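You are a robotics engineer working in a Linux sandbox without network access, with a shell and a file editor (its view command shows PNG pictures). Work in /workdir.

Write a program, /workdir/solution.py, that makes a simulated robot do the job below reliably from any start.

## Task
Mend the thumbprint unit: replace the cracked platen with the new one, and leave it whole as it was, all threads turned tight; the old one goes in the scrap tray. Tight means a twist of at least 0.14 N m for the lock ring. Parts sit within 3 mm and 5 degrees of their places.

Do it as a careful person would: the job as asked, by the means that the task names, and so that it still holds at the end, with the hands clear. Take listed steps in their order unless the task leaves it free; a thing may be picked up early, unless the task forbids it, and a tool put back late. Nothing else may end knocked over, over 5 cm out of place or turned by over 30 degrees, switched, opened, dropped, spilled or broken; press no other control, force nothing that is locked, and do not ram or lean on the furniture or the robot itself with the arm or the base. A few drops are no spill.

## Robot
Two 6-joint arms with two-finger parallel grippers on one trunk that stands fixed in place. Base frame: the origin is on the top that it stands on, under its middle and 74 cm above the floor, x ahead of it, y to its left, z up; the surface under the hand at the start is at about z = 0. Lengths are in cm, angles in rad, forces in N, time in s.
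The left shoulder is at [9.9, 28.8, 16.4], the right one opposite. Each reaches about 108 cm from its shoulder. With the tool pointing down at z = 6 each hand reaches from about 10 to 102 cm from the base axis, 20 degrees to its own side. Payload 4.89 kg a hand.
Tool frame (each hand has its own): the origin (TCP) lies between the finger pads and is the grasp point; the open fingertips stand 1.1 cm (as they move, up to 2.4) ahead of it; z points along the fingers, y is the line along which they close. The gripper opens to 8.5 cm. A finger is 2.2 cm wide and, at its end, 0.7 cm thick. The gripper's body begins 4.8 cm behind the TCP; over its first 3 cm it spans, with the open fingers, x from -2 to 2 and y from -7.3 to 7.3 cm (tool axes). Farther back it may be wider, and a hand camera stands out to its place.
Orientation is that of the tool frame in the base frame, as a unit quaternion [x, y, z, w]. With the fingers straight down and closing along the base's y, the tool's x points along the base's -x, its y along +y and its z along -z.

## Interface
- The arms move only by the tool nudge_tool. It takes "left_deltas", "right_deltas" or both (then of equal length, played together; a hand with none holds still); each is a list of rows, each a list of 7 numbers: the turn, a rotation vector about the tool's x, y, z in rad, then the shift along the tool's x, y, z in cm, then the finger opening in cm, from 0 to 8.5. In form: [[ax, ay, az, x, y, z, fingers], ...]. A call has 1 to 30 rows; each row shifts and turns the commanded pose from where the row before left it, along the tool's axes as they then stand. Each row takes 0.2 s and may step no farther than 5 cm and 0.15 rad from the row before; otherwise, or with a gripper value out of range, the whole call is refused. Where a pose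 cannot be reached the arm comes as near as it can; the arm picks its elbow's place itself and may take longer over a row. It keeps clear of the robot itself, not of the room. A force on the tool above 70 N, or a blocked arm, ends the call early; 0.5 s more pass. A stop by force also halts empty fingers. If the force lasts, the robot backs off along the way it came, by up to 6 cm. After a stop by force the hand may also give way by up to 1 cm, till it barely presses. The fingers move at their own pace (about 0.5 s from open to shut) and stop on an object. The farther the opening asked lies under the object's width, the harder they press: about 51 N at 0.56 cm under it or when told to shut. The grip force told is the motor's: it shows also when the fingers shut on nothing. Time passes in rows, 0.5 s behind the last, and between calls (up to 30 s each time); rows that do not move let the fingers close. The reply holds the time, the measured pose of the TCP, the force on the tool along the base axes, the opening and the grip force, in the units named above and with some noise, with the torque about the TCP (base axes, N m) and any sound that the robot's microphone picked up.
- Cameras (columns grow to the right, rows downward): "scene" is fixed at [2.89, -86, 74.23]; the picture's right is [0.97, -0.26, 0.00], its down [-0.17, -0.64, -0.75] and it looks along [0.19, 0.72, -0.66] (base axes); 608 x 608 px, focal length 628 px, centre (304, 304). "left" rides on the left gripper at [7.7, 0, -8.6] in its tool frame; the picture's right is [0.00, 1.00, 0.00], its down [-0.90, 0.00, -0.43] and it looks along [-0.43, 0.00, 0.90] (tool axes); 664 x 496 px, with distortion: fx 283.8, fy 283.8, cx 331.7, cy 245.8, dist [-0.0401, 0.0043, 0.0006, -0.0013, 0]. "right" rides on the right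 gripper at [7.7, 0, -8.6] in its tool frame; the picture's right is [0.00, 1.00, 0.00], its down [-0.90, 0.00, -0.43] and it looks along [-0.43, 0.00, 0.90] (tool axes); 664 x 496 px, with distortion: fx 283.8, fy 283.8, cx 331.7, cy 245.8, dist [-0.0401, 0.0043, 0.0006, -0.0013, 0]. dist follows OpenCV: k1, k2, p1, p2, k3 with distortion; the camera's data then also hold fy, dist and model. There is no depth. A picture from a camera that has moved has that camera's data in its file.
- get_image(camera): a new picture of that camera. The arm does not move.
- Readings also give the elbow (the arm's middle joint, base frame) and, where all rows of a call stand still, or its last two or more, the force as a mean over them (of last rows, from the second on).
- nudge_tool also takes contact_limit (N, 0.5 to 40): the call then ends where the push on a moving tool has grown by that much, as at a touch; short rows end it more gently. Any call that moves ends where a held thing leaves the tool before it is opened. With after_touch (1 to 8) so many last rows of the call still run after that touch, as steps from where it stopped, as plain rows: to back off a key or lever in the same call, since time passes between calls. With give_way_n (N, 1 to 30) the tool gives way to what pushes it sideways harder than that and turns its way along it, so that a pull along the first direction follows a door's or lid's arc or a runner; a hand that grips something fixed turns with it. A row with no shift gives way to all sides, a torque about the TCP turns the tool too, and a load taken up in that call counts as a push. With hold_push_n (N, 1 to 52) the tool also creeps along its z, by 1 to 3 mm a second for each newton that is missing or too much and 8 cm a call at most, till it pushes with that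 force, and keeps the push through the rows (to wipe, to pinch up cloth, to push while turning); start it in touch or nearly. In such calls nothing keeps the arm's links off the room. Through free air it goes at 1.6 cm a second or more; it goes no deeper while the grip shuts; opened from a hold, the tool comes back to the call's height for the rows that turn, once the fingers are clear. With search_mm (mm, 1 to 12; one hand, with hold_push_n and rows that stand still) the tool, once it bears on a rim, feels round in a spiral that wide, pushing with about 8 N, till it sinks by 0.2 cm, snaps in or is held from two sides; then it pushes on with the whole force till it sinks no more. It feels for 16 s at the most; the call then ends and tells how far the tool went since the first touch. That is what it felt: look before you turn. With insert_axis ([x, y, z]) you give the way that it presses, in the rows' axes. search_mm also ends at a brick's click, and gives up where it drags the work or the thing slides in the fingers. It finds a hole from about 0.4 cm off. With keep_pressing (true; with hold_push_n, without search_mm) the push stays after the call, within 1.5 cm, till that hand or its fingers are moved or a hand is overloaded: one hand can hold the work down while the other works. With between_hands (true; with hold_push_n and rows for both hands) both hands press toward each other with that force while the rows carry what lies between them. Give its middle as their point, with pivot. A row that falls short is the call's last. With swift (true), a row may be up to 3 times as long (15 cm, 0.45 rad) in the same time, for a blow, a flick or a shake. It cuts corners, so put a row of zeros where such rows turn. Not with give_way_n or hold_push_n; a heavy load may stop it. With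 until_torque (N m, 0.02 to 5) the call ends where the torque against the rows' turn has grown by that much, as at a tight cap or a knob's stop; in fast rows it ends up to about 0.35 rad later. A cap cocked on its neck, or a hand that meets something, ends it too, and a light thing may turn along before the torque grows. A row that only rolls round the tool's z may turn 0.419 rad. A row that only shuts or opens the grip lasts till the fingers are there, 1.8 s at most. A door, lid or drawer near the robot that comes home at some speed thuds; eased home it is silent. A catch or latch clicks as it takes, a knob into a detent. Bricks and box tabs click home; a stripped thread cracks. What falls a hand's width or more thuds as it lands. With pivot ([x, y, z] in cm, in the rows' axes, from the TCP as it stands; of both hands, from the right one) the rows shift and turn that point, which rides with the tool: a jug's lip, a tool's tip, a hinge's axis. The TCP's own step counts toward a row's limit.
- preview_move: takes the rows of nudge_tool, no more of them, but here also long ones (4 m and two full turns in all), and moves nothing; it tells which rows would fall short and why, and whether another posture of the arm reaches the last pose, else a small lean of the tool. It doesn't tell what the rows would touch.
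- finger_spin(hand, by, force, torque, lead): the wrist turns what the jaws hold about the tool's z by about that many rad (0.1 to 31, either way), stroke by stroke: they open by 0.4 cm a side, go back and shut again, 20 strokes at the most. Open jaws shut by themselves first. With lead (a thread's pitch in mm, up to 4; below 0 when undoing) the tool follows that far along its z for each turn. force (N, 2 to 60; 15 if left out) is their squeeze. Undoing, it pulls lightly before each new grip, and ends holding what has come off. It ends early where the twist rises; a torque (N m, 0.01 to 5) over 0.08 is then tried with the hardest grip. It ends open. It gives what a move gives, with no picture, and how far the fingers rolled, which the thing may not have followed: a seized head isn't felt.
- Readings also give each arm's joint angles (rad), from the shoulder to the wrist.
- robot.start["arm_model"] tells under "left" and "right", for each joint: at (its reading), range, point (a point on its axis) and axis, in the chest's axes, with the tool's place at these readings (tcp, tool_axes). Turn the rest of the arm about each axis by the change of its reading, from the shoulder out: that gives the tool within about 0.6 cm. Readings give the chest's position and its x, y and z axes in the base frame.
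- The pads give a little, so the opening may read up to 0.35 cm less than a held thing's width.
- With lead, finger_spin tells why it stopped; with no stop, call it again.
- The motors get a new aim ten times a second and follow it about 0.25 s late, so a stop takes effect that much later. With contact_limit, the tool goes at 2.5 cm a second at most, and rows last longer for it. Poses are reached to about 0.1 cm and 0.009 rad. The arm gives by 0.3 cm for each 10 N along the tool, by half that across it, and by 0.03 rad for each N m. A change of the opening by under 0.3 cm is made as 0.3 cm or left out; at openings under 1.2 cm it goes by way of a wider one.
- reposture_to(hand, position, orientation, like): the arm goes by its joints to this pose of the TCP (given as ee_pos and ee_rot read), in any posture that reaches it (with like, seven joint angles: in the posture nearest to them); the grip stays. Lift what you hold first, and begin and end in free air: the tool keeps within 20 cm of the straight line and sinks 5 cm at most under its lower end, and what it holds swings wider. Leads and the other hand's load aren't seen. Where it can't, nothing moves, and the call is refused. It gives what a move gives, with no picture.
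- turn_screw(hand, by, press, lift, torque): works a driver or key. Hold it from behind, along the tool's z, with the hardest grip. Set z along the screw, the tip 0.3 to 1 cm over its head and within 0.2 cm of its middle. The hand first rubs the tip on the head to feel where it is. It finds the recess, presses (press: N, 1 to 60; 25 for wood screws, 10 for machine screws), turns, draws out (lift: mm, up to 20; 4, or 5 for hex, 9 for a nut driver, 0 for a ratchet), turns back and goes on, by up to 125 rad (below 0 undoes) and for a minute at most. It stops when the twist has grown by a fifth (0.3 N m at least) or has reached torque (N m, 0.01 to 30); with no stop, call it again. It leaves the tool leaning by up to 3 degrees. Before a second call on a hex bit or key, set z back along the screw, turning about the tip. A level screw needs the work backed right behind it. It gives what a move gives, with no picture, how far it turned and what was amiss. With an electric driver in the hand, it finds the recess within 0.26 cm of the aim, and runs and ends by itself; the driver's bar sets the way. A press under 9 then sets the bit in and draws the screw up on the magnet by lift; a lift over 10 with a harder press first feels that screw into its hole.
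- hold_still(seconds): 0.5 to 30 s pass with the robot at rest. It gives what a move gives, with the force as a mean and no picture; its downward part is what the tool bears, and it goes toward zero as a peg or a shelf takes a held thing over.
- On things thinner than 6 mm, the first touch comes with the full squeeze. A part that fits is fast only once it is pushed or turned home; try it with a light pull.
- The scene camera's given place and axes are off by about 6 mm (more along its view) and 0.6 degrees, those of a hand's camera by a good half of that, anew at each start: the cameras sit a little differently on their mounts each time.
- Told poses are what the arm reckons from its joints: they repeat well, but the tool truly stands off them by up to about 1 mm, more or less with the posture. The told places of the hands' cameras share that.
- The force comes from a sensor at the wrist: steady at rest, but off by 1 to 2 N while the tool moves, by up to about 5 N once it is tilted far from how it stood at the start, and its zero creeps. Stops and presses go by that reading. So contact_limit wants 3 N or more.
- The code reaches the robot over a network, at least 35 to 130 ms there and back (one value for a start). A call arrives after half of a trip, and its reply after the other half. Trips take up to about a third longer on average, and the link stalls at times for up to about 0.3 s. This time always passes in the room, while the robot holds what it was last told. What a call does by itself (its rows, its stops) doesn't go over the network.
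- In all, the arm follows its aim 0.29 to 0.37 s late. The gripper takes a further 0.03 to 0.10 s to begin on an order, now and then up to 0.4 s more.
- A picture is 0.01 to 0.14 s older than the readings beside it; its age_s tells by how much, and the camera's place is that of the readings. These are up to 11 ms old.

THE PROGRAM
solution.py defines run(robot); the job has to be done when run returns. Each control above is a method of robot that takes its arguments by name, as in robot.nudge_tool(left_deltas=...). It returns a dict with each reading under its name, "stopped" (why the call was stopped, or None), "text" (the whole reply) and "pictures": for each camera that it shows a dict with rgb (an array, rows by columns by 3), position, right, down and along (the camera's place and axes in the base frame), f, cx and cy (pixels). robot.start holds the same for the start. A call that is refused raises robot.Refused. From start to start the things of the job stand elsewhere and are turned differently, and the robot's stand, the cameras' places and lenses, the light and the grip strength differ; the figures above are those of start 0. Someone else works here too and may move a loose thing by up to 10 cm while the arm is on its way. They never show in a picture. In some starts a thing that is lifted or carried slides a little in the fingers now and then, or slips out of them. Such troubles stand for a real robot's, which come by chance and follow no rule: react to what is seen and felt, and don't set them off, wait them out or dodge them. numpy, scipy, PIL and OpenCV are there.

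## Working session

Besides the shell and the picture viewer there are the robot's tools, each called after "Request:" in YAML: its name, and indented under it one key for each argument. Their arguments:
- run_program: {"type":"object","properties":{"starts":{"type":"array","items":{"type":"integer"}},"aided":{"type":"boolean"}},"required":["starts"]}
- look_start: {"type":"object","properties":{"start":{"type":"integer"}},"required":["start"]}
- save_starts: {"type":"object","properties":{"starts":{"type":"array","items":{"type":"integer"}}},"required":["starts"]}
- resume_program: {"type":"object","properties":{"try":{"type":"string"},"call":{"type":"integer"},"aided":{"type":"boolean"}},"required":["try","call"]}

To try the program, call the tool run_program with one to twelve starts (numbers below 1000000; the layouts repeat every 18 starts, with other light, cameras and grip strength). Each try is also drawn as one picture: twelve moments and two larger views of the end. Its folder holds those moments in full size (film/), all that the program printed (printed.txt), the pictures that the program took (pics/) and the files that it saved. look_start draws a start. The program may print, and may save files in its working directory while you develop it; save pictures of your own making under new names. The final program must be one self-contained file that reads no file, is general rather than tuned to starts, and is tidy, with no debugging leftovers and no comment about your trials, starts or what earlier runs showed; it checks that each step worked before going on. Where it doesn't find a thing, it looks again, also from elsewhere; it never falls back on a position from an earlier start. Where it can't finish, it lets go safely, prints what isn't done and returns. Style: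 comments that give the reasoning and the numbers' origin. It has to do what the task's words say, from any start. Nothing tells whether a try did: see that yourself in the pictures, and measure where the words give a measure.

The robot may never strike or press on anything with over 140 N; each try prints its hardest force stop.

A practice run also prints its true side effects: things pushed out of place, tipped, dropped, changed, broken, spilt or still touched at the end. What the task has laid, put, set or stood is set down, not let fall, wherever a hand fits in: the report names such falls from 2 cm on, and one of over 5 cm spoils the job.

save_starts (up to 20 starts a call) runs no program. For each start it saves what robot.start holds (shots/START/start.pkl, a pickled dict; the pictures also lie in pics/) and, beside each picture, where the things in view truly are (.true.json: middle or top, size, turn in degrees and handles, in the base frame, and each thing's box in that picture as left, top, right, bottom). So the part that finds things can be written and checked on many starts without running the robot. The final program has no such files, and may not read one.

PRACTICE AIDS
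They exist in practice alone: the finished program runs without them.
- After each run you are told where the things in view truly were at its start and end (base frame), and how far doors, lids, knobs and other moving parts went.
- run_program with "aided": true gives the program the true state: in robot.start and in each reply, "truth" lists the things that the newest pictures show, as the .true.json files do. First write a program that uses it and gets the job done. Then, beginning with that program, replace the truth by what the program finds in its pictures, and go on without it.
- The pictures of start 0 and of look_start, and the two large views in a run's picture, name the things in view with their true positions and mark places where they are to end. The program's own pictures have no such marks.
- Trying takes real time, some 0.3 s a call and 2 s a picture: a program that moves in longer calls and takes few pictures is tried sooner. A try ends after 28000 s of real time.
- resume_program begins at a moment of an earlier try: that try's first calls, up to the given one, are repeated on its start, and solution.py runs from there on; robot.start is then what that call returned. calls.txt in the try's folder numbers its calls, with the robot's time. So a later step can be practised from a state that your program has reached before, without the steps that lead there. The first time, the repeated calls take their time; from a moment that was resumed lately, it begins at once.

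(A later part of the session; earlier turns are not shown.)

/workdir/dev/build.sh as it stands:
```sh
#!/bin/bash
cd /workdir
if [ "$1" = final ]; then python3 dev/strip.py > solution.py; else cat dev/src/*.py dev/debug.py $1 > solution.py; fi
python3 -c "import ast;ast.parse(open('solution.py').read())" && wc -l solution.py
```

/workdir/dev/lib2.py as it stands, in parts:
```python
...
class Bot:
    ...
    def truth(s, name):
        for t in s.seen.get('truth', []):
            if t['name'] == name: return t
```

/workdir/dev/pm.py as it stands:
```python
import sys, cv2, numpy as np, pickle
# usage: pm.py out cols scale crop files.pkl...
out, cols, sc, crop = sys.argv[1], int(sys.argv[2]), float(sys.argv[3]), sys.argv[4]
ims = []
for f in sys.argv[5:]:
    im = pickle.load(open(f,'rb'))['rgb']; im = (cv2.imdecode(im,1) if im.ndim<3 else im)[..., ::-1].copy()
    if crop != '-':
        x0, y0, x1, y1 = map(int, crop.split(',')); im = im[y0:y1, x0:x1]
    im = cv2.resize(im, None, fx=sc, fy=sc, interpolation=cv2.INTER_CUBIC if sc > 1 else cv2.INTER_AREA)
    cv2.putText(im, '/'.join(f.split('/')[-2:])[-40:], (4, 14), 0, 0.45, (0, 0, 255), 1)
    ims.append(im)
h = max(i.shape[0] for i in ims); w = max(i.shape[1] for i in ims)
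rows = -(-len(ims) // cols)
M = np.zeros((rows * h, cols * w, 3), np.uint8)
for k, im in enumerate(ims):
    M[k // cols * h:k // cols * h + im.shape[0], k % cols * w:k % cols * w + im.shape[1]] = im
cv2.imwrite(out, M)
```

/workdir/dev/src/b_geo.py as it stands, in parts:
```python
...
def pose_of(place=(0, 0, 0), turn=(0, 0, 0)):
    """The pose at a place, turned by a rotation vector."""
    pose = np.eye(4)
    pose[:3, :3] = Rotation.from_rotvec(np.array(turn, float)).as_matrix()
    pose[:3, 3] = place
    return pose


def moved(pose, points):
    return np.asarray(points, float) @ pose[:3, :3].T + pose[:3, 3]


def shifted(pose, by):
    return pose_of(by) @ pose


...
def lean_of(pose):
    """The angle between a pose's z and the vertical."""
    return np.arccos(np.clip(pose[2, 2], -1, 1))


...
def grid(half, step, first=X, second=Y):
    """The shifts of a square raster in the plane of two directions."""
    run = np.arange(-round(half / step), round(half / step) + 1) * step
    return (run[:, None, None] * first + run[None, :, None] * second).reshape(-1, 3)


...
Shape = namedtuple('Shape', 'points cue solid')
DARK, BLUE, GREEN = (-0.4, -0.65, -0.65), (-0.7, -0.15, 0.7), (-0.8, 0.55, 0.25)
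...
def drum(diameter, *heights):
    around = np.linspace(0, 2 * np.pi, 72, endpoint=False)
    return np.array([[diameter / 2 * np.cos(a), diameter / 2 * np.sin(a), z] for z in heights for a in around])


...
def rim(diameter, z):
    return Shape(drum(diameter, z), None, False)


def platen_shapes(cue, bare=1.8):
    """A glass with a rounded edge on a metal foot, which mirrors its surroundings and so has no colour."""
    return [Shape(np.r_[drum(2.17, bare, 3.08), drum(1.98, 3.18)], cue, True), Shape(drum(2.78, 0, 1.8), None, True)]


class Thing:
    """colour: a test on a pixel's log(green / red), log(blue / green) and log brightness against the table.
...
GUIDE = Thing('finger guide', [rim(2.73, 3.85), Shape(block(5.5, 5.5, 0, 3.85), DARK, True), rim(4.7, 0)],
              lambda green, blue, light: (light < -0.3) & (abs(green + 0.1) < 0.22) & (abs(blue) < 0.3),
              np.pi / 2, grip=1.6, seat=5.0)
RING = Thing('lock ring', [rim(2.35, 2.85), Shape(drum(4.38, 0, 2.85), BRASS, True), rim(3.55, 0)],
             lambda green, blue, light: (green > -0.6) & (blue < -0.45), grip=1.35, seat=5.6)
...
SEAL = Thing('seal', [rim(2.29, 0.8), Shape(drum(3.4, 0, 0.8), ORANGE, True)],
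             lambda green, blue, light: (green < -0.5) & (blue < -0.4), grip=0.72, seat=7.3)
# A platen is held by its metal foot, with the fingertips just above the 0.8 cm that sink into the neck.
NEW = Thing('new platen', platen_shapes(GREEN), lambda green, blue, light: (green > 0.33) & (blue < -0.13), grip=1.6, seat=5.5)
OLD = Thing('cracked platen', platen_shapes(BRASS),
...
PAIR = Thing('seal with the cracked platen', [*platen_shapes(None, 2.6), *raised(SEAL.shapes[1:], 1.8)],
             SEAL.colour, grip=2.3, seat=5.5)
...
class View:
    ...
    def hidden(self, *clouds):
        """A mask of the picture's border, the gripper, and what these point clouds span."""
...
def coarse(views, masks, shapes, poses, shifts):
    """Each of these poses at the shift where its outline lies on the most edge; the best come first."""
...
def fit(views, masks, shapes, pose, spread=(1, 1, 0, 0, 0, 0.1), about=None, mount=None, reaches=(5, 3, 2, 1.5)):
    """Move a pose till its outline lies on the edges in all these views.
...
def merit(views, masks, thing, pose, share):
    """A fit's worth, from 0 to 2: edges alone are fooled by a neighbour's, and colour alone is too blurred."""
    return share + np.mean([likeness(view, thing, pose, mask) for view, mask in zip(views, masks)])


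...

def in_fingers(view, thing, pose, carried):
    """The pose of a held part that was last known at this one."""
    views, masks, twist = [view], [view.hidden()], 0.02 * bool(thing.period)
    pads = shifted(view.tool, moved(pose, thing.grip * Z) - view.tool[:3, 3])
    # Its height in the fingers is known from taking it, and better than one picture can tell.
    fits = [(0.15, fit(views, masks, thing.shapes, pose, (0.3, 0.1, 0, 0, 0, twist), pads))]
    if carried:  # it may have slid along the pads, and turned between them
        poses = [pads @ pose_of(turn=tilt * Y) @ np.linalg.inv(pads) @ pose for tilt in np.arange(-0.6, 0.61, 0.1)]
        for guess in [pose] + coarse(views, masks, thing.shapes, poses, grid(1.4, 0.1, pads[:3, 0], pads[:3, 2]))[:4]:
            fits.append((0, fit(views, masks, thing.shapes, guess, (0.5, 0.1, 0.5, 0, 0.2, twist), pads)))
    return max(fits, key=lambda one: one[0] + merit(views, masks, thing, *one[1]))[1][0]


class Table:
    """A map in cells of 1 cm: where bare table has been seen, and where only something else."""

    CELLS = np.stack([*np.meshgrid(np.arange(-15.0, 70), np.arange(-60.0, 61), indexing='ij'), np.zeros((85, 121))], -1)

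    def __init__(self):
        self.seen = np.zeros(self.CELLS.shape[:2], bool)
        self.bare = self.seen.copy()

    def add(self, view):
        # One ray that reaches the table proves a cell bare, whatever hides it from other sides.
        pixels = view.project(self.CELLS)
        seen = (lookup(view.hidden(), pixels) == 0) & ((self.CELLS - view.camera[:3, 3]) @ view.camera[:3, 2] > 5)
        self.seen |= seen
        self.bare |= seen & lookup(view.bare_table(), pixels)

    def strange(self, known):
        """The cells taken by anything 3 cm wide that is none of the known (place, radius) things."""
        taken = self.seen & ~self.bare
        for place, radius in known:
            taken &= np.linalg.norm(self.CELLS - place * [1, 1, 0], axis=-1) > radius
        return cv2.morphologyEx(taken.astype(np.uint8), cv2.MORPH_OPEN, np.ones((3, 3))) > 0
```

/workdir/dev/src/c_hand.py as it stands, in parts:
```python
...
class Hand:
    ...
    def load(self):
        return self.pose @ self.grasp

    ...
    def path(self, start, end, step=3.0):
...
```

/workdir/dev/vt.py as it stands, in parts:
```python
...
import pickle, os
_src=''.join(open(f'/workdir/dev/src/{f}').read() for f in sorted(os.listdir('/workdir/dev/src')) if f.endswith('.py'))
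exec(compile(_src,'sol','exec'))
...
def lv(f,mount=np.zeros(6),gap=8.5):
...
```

```bash
cd /workdir && wc -l dev/src/* && python3 - <<'E'
import pickle,glob
p=pickle.load(open('runs/016_start7/v037.pkl','rb'))
for t in p['truth']: print({k:v for k,v in t.items() if k!='box'})
print(p['held'],p['grasp'])
E
grep -h "held" runs/016_start*/log.txt | awk '{print}' | grep -v STOP | wc -l; for s in 0 1 2 3 5 6 8 9 10 11 12; do echo == $s; tail -4 runs/016_start$s/log.txt | grep -v '^$' | tail -1 | cut -c1-150; done
```

```text
   22 dev/src/a_head.py
  458 dev/src/b_geo.py
  252 dev/src/c_hand.py
  218 dev/src/d_bench.py
  189 dev/src/e_handling.py
  242 dev/src/f_job.py
 1381 total
{'name': 'thumbprint unit', 'centre': [9.8, -14.7, 3.2], 'size': [13.0, 12.0, 6.3], 'yaw': -48.0, 'tilt': 0, 'foot_top_z': [0.0, 6.3]}
{'name': 'platen', 'centre': [9.8, -14.7, 11.6], 'size': [2.8, 2.8, 3.2], 'yaw': -170.0, 'tilt': 11, 'foot_top_z': [9.6, 13.5]}
{'name': 'lock ring', 'centre': [19.9, -2.1, 1.4], 'size': [4.4, 4.4, 2.8], 'yaw': -23.0, 'tilt': 0, 'foot_top_z': [0.0, 2.9]}
{'name': 'finger guide', 'centre': [-7.0, -16.0, 1.9], 'size': [5.5, 5.5, 3.8], 'yaw': -48.0, 'tilt': 0, 'foot_top_z': [0.0, 3.9]}
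{'name': 'cracked platen', 'centre': [22.0, 12.0, 1.8], 'size': [2.8, 2.8, 3.2], 'yaw': 180.0, 'tilt': 90, 'foot_top_z': [-0.2, 3.8]}
{'name': 'scrap tray', 'top': [22.0, 14.0, 0.4], 'size': [12.0, 9.0], 'yaw': -90.0}
{'name': 'scrap tray', 'centre': [22.0, 14.0, 1.4], 'size': [13.0, 10.0, 2.8], 'yaw': -90.0, 'tilt': 0, 'foot_top_z': [0.0, 2.8]}
{'name': 'leaflet', 'centre': [39.2, -36.5, 13.3], 'size': [42.0, 19.3, 26.5], 'yaw': -106.0, 'tilt': 0, 'foot_top_z': [0.0, 26.5]}
new platen [[-9.81351899e-01  1.51584006e-06  1.92219795e-01 -3.88043439e-01]
 [-1.46963412e-04  9.99999702e-01 -7.58187589e-04  1.00076898e-02]
 [-1.92219739e-01 -7.72298107e-04 -9.81351606e-01  3.28345943e+00]
 [ 0.00000000e+00  0.00000000e+00  0.00000000e+00  1.00000000e+00]]
212
== 0
<run_path>.Trouble: the left hand could not get to [22. 29.  4.]
== 1
<run_path>.Slipped: the lock ring slipped out of the fingers
== 2
<run_path>.Trouble: the finger guide does not go in
== 3
<run_path>.Trouble: the right hand could not get to [25. -9. 13.]
== 5
<run_path>.Slipped: the seal slipped out of the fingers
== 6
<run_path>.Trouble: the right hand could not get to [29. -5. 13.]
== 8
 594.0 c407 left finger guide [-0.    0.05  4.92] 2.03 0.87
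== 9
<run_path>.Trouble: found no tray under the cracked platen
== 10
 525.8 c386 left finger guide [-0.01 -0.    4.94] 1.16 0.89
== 11
<run_path>.Slipped: the new platen slipped out of the fingers
== 12
<run_path>.Slipped: the lock ring slipped out of the fingers
```

```bash
cd /workdir && cat > dev/t8.py <<'E'
# held-part fits against truth
import sys,glob; sys.path.insert(0,'/workdir/dev')
from vt import *
import vt
NAMES={'finger guide':(GUIDE,'finger guide'),'lock ring':(RING,'lock ring'),'seal':(SEAL,'seal'),'new platen':(NEW,'platen')}
rng=np.random.default_rng(0)
rows=[]
for f in sorted(glob.glob('/workdir/runs/016_*/v*.pkl')):
    p=load(f)
    if p['held'] not in NAMES or p['held'] not in sys.argv[1].split(','): continue
    v=lv(f,None); thing,tn=NAMES[p['held']]
    if tn not in v.truth: continue
    t=v.truth[tn]; g=p['grasp'].copy()
    if thing is SEAL and 'cracked platen' in v.truth and np.linalg.norm(np.subtract(v.truth['cracked platen']['centre'],t['centre']))<1.5:
        thing=PAIR; g=g@pose_of(-1.8*Z)
    # truth: untilted in the fingers
    pose=v.tool@g
    if thing is NEW:
        g=pose_of((0,0,3.4),np.pi*Y); pose=v.tool@g
    mid=moved(pose,thing.middle if thing is not PAIR else 2.2*Z)
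    true=shifted(pose,np.array(t['centre'])-mid) if np.linalg.norm(np.array(t['centre'])-mid)>0.4 else pose
    out=[]
    for d,a in ((0,0),(-0.9,0),(0,0.3)):
        pads=shifted(v.tool,moved(true,thing.grip*Z)-v.tool[:3,3])
        start=pads@pose_of(d*Z,a*Y)@np.linalg.inv(pads)@true
        got=in_fingers(v,thing,start,True)
        e=(np.linalg.inv(v.tool)@got-np.linalg.inv(v.tool)@true)[:3,3]
        tilt=np.degrees(lean_of(np.linalg.inv(true)@got))
        out.append((e,tilt))
    bad=any(np.abs(e).max()>0.2 or a>4 for e,a in out)
    rows.append(bad)
    if bad: print(f[-20:],thing.name[:12],' | '.join(f'{e.round(2)} {a:.0f}' for e,a in out),'truth-mid',(np.array(t['centre'])-mid).round(2),t['tilt'],flush=True)
print(sys.argv[1],len(rows),sum(rows))
E
export OMP_NUM_THREADS=1; (time python3 dev/t8.py 'new platen,finger guide') > /tmp/o1 2>&1 & (time python3 dev/t8.py 'seal,lock ring') > /tmp/o2 2>&1; wait; cat /tmp/o1 /tmp/o2
```

```text
/016_start1/v016.pkl finger guide [-0.35  0.04  0.02] 9 | [-0.35  0.04  0.02] 9 | [-0.35  0.04  0.02] 9 truth-mid [ 0.15  0.15 -1.63] 8
016_start10/v033.pkl new platen [-0.31 -0.   -0.22] 11 | [-0.52 -0.02 -1.44] 34 | [-0.32 -0.   -0.21] 11 truth-mid [ 0.05 -0.03 -0.01] 0
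016_start11/v013.pkl finger guide [ 0.02 -0.01  0.  ] 0 | [-0.1  -0.   -0.99] 36 | [-0.11 -0.   -0.99] 36 truth-mid [-0.01  0.03 -0.03] 0
016_start11/v033.pkl new platen [-0.47  0.   -0.74] 31 | [-0.48  0.01 -0.73] 31 | [-0.31 -0.01  0.07] 15 truth-mid [-0.1  -0.04 -0.23] 0
/016_start2/v013.pkl finger guide [ 0.03 -0.02  0.  ] 0 | [-0.49  0.   -0.71] 37 | [ 0.07 -0.02 -0.02] 1 truth-mid [ 0.02 -0.08 -0.03] 0
/016_start2/v033.pkl new platen [ 0.   -0.01 -0.  ] 0 | [-0.51 -0.03  0.09] 10 | [-0.51 -0.04  0.09] 10 truth-mid [-0.02 -0.01 -0.01] 0
/016_start2/v060.pkl finger guide [-0.08 -0.01  0.  ] 0 | [-0.14  0.01 -1.05] 37 | [-0.07 -0.01 -0.01] 0 truth-mid [-0.07 -0.01 -0.03] 0
/016_start2/v062.pkl finger guide [ 0. -0.  0.] 0 | [-0.06  0.   -1.05] 37 | [-0.06  0.   -1.05] 37 truth-mid [-0.06 -0.01 -0.05] 0
/016_start3/v033.pkl new platen [-0.04  0.01  0.  ] 0 | [-0.43  0.01 -1.26] 30 | [-0.27  0.01 -0.24] 10 truth-mid [ 0.03 -0.07  0.04] 0
/016_start6/v033.pkl new platen [-0.6  -0.01 -1.41] 35 | [-0.61 -0.01 -1.4 ] 35 | [ 0.46  0.03 -0.37] 6 truth-mid [0.01 0.03 0.03] 0
/016_start6/v034.pkl new platen [-0.04  0.01  0.  ] 0 | [-0.61 -0.01 -1.38] 35 | [ 0.06  0.01 -0.23] 2 truth-mid [0.04 0.05 0.04] 0
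/016_start6/v035.pkl new platen [-0.02  0.   -0.  ] 0 | [-0.63 -0.01 -1.35] 35 | [ 0.07  0.   -0.2 ] 1 truth-mid [0.04 0.05 0.02] 0
/016_start7/v036.pkl new platen [-0.01 -0.02  0.  ] 0 | [-0.62 -0.02 -1.34] 35 | [-0.4   0.01 -0.09] 11 truth-mid [-0.02 -0.07 -0.04] 0
/016_start7/v038.pkl new platen [ 0.34 -0.01 -0.9 ] 12 | [ 0.36 -0.01 -0.95] 13 | [ 0.34 -0.01 -0.9 ] 12 truth-mid [ 0.03 -0.05 -0.05] 1
/016_start8/v033.pkl new platen [0.06 0.01 0.  ] 0 | [ 0.44  0.02 -1.  ] 14 | [0.04 0.01 0.12] 3 truth-mid [-0.05 -0.08 -0.02] 0
/016_start8/v035.pkl new platen [ 0.1 -0.  -0. ] 0 | [ 0.46  0.01 -0.95] 12 | [0.11 0.   0.  ] 1 truth-mid [-0.05 -0.04 -0.05] 1
new platen,finger guide 61 16

real	1m19.500s
user	1m16.772s
sys	0m1.953s
/016_start0/v016.pkl lock ring [-0.01 -0.    0.  ] 0 | [ 0.04 -0.   -0.03] 0 | [-0.77 -0.02  0.56] 1 truth-mid [-0.02 -0.04 -0.03] 0
016_start10/v018.pkl lock ring [-0.06 -0.01  0.  ] 0 | [-0.03 -0.01 -0.  ] 1 | [ 0.03 -0.01 -0.02] 4 truth-mid [-0.05  0.04 -0.02] 0
016_start10/v056.pkl lock ring [0.01 0.02 0.  ] 0 | [-0.44  0.02  0.44] 1 | [-0.29  0.02  0.31] 2 truth-mid [-0.02 -0.05 -0.03] 0
/016_start3/v016.pkl lock ring [-0.04  0.02 -0.  ] 0 | [-0.04  0.02  0.02] 1 | [ 0.08  0.02 -0.06] 6 truth-mid [ 0.03 -0.04 -0.02] 0
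/016_start3/v056.pkl lock ring [-0.03  0.01  0.  ] 0 | [ 0.1   0.01 -0.11] 1 | [ 0.08  0.04 -0.07] 4 truth-mid [ 0.01 -0.04  0.07] 0
/016_start5/v016.pkl lock ring [-0.04 -0.02  0.  ] 0 | [-0.03 -0.02  0.01] 0 | [ 0.06  0.   -0.04] 5 truth-mid [-0.08 -0.04 -0.03] 0
/016_start7/v016.pkl lock ring [0.02 0.   0.  ] 0 | [ 0.03 -0.    0.  ] 0 | [ 0.16  0.03 -0.1 ] 5 truth-mid [ 0.06 -0.03 -0.02] 0
/016_start7/v059.pkl lock ring [ 0.03 -0.   -0.  ] 0 | [-0.19 -0.02  0.22] 1 | [-0.31 -0.01  0.34] 2 truth-mid [-0.03  0.02 -0.06] 0
/016_start8/v059.pkl lock ring [ 0.08 -0.01  0.  ] 0 | [ 0.06 -0.01  0.03] 0 | [-0.09 -0.    0.17] 4 truth-mid [ 0.02 -0.09  0.  ] 0
/016_start9/v016.pkl lock ring [ 0.03 -0.    0.  ] 0 | [ 0.08 -0.01 -0.03] 1 | [ 0.19 -0.   -0.11] 5 truth-mid [-0.01 -0.05 -0.02] 0
seal,lock ring 97 10

real	1m47.013s
user	1m44.541s
sys	0m1.442s
```

```bash
cd /workdir && python3 dev/pm.py /tmp/a.png 6 2 272,220,392,400 runs/016_start10/v033.pkl runs/016_start11/v033.pkl runs/016_start6/v033.pkl runs/016_start6/v035.pkl runs/016_start7/v036.pkl runs/016_start7/v038.pkl runs/016_start8/v033.pkl runs/016_start8/v035.pkl runs/016_start2/v033.pkl runs/016_start3/v033.pkl runs/016_start3/v034.pkl runs/016_start10/v035.pkl
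```

```text
(no output)
```

View /tmp/a.png

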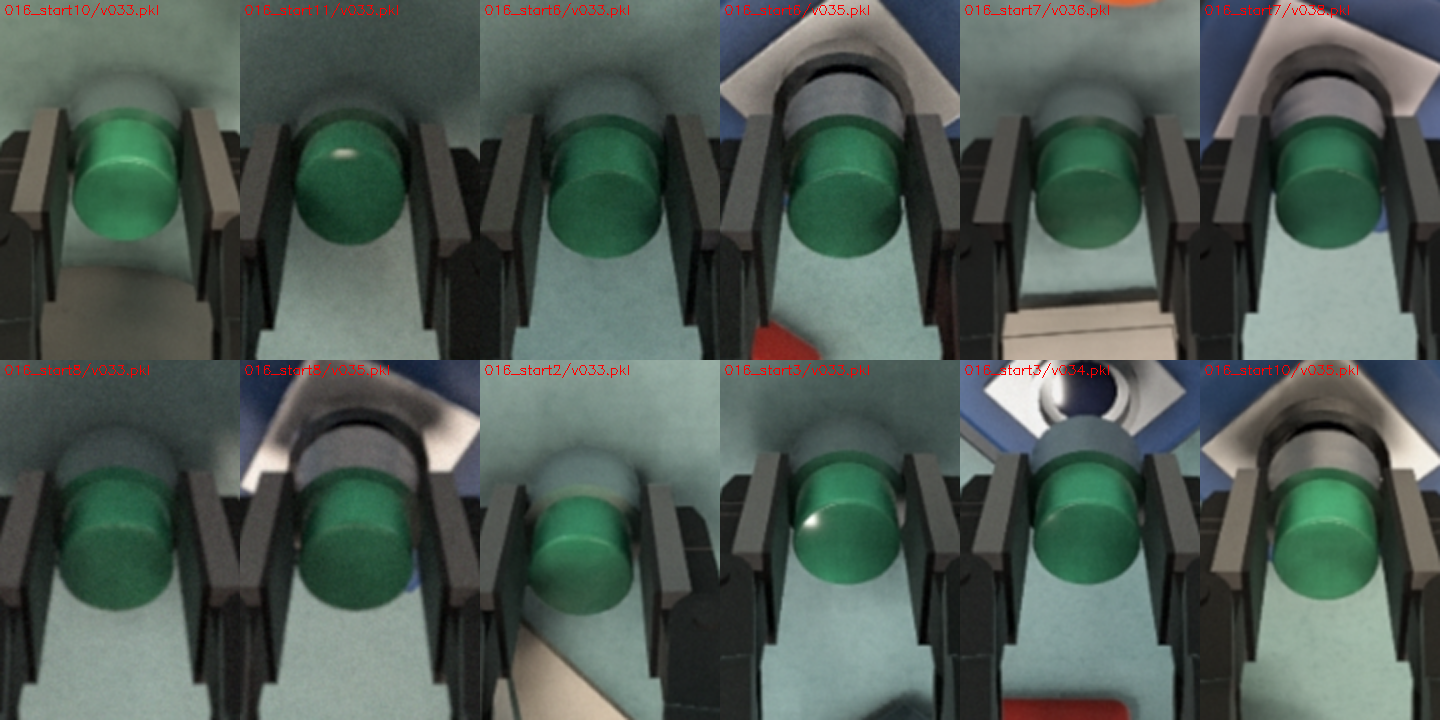

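```bash
cd /workdir && python3 - <<'E'
p='/workdir/dev/src/b_geo.py'; s=open(p).read()
s=s.replace('''    return [Shape(np.r_[drum(2.17, bare, 3.08), drum(1.98, 3.18)], cue, True), Shape(drum(2.78, 0, 1.8), None, True)]''',
'''    return [Shape(np.r_[drum(2.17, bare, 3.08), drum(1.98, 3.18)], cue, True), Shape(drum(2.78, 0, 1.8), None, True)]''')
s=s.replace("NEW = Thing('new platen', platen_shapes(GREEN),","NEW = Thing('new platen', [*platen_shapes(GREEN), rim(2.78, 1.8)],")
a=s.index('def in_fingers'); b=s.index('class Table:')
s=s[:a]+'''def in_fingers(view, thing, pose, carried):
    """The pose of a held part that was last known at this one."""
    views, masks, twist = [view], [view.hidden()], 0.02 * bool(thing.period)
    pads = shifted(view.tool, moved(pose, thing.grip * Z) - view.tool[:3, 3])
    # Its height in the fingers is known from taking it, and better than one picture can tell.
    best, share = fit(views, masks, thing.shapes, pose, (0.3, 0.1, 0, 0, 0, twist), pads)
    found = [(merit(views, masks, thing, best, share), best)]
    if carried:  # it may have slid down the pads, and turned between them
        poses = [pads @ pose_of(turn=tilt * Y) @ np.linalg.inv(pads) @ pose for tilt in np.arange(-0.4, 0.41, 0.1)]
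        for guess in [pose] + coarse(views, masks, thing.shapes, poses, grid(1.0, 0.1, pads[:3, 0], pads[:3, 2]) - 0.9 * Z)[:5]:
            slid, share = fit(views, masks, thing.shapes, guess, (0.5, 0.1, 0.5, 0, 0.2, twist), pads)
            rise = (slid - pose)[2, 3]
            doubt = 0.12 + 0.3 * lean_of(np.linalg.inv(pose) @ slid) + 0.4 * max(rise, 0)
            found.append((merit(views, masks, thing, slid, share) - doubt, slid))
    return max(found, key=lambda one: one[0])[1]


'''+s[b:]
open(p,'w').write(s)
E
sed -i "s|    if thing is NEW:|    if thing is NEW and 'start11' not in f:|" dev/t8.py
export OMP_NUM_THREADS=1; (time python3 dev/t8.py 'new platen,finger guide') > /tmp/o1 2>&1 & (time python3 dev/t8.py 'seal,lock ring') > /tmp/o2 2>&1; wait; cat /tmp/o1 /tmp/o2
```

```text
/016_start1/v016.pkl finger guide [-0.35  0.04  0.02] 9 | [-0.35  0.04  0.02] 9 | [-0.35  0.04  0.02] 9 truth-mid [ 0.15  0.15 -1.63] 8
016_start10/v033.pkl new platen [ 0.01 -0.01 -0.  ] 0 | [-0.31 -0.01 -0.2 ] 10 | [ 0.52 -0.   -0.07] 17 truth-mid [ 0.05 -0.03 -0.01] 0
/016_start2/v033.pkl new platen [ 0.01 -0.01 -0.  ] 0 | [-0.66 -0.03  0.52] 0 | [ 0.54 -0.02 -0.07] 17 truth-mid [-0.02 -0.01 -0.01] 0
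/016_start2/v035.pkl new platen [ 0.01 -0.    0.  ] 0 | [-0.14 -0.01  0.28] 1 | [-0.11 -0.01  0.21] 0 truth-mid [ 0.03 -0.01 -0.02] 0
/016_start6/v033.pkl new platen [-0.01 -0.    0.  ] 0 | [ 0.01  0.   -0.22] 2 | [ 0.01  0.   -0.22] 3 truth-mid [0.01 0.03 0.03] 0
/016_start6/v034.pkl new platen [-0.02  0.01  0.  ] 0 | [ 0.04  0.01 -0.19] 1 | [ 0.05  0.01 -0.21] 2 truth-mid [0.04 0.05 0.04] 0
/016_start6/v035.pkl new platen [-0.02  0.    0.  ] 0 | [ 0.07  0.   -0.21] 1 | [ 0.05  0.   -0.16] 1 truth-mid [0.04 0.05 0.02] 0
/016_start7/v036.pkl new platen [ 0.01 -0.01  0.  ] 0 | [-0.39  0.   -0.09] 11 | [-0.4   0.   -0.07] 10 truth-mid [-0.02 -0.07 -0.04] 0
new platen,finger guide 61 8

real	0m39.196s
user	0m38.573s
sys	0m0.395s
016_start10/v018.pkl lock ring [-0.06 -0.01  0.  ] 0 | [ 0.03 -0.01 -0.02] 4 | [ 0.03 -0.01 -0.02] 4 truth-mid [-0.05  0.04 -0.02] 0
016_start10/v056.pkl lock ring [0.01 0.02 0.  ] 0 | [-0.49  0.02  0.48] 1 | [-0.35  0.02  0.36] 2 truth-mid [-0.02 -0.05 -0.03] 0
016_start11/v018.pkl lock ring [-0.01 -0.01 -0.  ] 0 | [ 0.01 -0.01  0.01] 1 | [ 0.11 -0.01 -0.06] 5 truth-mid [-0.01  0.06 -0.04] 0
/016_start2/v056.pkl lock ring [ 0.01 -0.01  0.  ] 0 | [ 0.07 -0.   -0.03] 1 | [ 0.12  0.02 -0.07] 5 truth-mid [-0.01 -0.06  0.  ] 0
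/016_start3/v016.pkl lock ring [-0.04  0.02 -0.  ] 0 | [-0.04  0.02  0.02] 1 | [ 0.09  0.01 -0.07] 6 truth-mid [ 0.03 -0.04 -0.02] 0
/016_start3/v054.pkl lock ring [-0.11  0.02  0.  ] 0 | [ 0.    0.02 -0.11] 1 | [ 0.09  0.03 -0.16] 4 truth-mid [ 0.01 -0.02  0.08] 0
/016_start3/v056.pkl lock ring [-0.03  0.01  0.  ] 0 | [ 0.05  0.01 -0.07] 0 | [ 0.07  0.04 -0.06] 4 truth-mid [ 0.01 -0.04  0.07] 0
/016_start5/v016.pkl lock ring [-0.04 -0.02  0.  ] 0 | [-0.04 -0.01  0.02] 0 | [ 0.06  0.   -0.04] 5 truth-mid [-0.08 -0.04 -0.03] 0
/016_start6/v056.pkl lock ring [-0.01 -0.    0.  ] 0 | [ 0.14  0.01 -0.1 ] 6 | [ 0.06  0.   -0.05] 1 truth-mid [0.01 0.04 0.01] 0
/016_start7/v016.pkl lock ring [0.02 0.   0.  ] 0 | [ 0.04 -0.   -0.  ] 0 | [ 0.16  0.03 -0.1 ] 5 truth-mid [ 0.06 -0.03 -0.02] 0
/016_start7/v059.pkl lock ring [ 0.03 -0.   -0.  ] 0 | [-0.3  -0.    0.33] 2 | [-0.3  -0.01  0.33] 2 truth-mid [-0.03  0.02 -0.06] 0
/016_start8/v059.pkl lock ring [ 0.08 -0.01  0.  ] 0 | [ 0.06 -0.01  0.02] 0 | [-0.09 -0.    0.17] 4 truth-mid [ 0.02 -0.09  0.  ] 0
/016_start9/v016.pkl lock ring [ 0.03 -0.    0.  ] 0 | [ 0.08 -0.01 -0.03] 1 | [ 0.19 -0.   -0.11] 5 truth-mid [-0.01 -0.05 -0.02] 0
seal,lock ring 97 13

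real	0m53.568s
user	0m52.486s
sys	0m0.705s
```

```bash
cd /workdir && dev/build.sh
```

```text
1429 solution.py
```

Request:
run_program:
  starts: [0,4,9]
  aided: true

```text
start 0: the program ran to its end; ended at 803 s after 611 calls; force stops 0; side effects: none; picture: runs/017_start0/film.png
truly, at the start (base frame, cm): thumbprint unit middle [15.6, 0.4, 3.2], turned -126.0 degrees; platen middle [24.9, -15.1, 1.6], turned -26.0 degrees; finger guide middle [15.6, 0.4, 6.9], turned -126.0 degrees; cracked platen middle [15.6, 0.4, 7.1], turned -126.0 degrees; scrap tray top [22.0, 29.0, 0.4], turned -90.0 degrees; leaflet middle [50.8, -33.1, 13.3], turned -89.0 degrees
truly, at the end (base frame, cm): thumbprint unit middle [15.5, 0.3, 3.2], turned -126.0 degrees; platen seal middle [15.6, 0.3, 7.7], turned 98.0 degrees; finger guide middle [15.5, 0.3, 6.9], turned -126.0 degrees; cracked platen middle [23.6, 29.1, 1.8], turned 24.0 degrees; scrap tray top [22.6, 29.0, 0.4], turned -89.0 degrees; leaflet middle [50.8, -33.1, 13.3], turned -89.0 degrees; scrap tray middle [22.6, 29.0, 1.4], turned -89.0 degrees
The unit is mended.
time 802.8 calls 611 pics 64

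start 4: the program ran to its end; ended at 754 s after 587 calls; force stops 0; side effects: none; picture: runs/017_start4/film.png
truly, at the start (base frame, cm): thumbprint unit middle [24.0, 1.8, 3.2], turned -72.0 degrees; platen middle [11.7, -16.5, 1.6], turned -145.0 degrees; lock ring middle [24.0, 1.8, 7.0], turned -72.0 degrees; finger guide middle [24.0, 1.8, 6.9], turned -72.0 degrees; cracked platen middle [24.0, 1.8, 7.1], turned -72.0 degrees; scrap tray top [27.0, 24.0, 0.4], turned -90.0 degrees; leaflet middle [53.1, -32.1, 13.3], turned -94.0 degrees; scrap tray middle [27.0, 24.0, 1.4], turned -90.0 degrees
truly, at the end (base frame, cm): thumbprint unit middle [23.9, 1.7, 3.2], turned -73.0 degrees; platen middle [23.9, 1.6, 7.1], turned -149.0 degrees; platen seal middle [23.8, 1.6, 7.7], turned -90.0 degrees; lock ring middle [23.9, 1.7, 7.0], turned -119.0 degrees; finger guide middle [23.9, 1.7, 6.9], turned -73.0 degrees; cracked platen middle [27.2, 24.6, 1.8], turned 102.0 degrees; scrap tray top [27.0, 24.0, 0.4], turned -90.0 degrees; leaflet middle [53.1, -32.1, 13.3], turned -94.0 degrees; scrap tray middle [27.0, 24.0, 1.4], turned -90.0 degrees
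The unit is mended.
time 754.2 calls 587 pics 65

start 9: the program ran to its end; ended at 1071 s after 827 calls; force stops 0; side effects: none; picture: runs/017_start9/film.png
truly, at the start (base frame, cm): thumbprint unit middle [20.0, 2.5, 3.2], turned -152.0 degrees; platen middle [20.4, -27.5, 1.6], turned 141.0 degrees; finger guide middle [20.0, 2.5, 6.9], turned -152.0 degrees; cracked platen middle [20.0, 2.5, 7.1], turned -152.0 degrees; scrap tray top [22.0, 24.0, 0.4], turned -90.0 degrees; leaflet middle [50.2, -36.8, 13.3], turned -92.0 degrees; scrap tray middle [22.0, 24.0, 1.4], turned -90.0 degrees
truly, at the end (base frame, cm): thumbprint unit middle [19.9, 2.2, 3.2], turned -150.0 degrees; platen middle [19.9, 2.2, 7.1], turned 156.0 degrees; platen seal middle [19.9, 2.2, 7.7], turned 119.0 degrees; lock ring middle [19.9, 2.2, 7.0], turned -90.0 degrees; finger guide middle [19.9, 2.2, 6.9], turned 119.0 degrees; cracked platen middle [21.8, 21.1, 1.8], turned -15.0 degrees; scrap tray top [22.0, 24.0, 0.4], turned -90.0 degrees; leaflet middle [50.2, -36.8, 13.3], turned -92.0 degrees; scrap tray middle [22.0, 24.0, 1.4], turned -90.0 degrees
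Trouble: the finger guide does not come off
Trouble: the new platen is not where it was
The unit is mended.
time 1071.0 calls 827 pics 96
```

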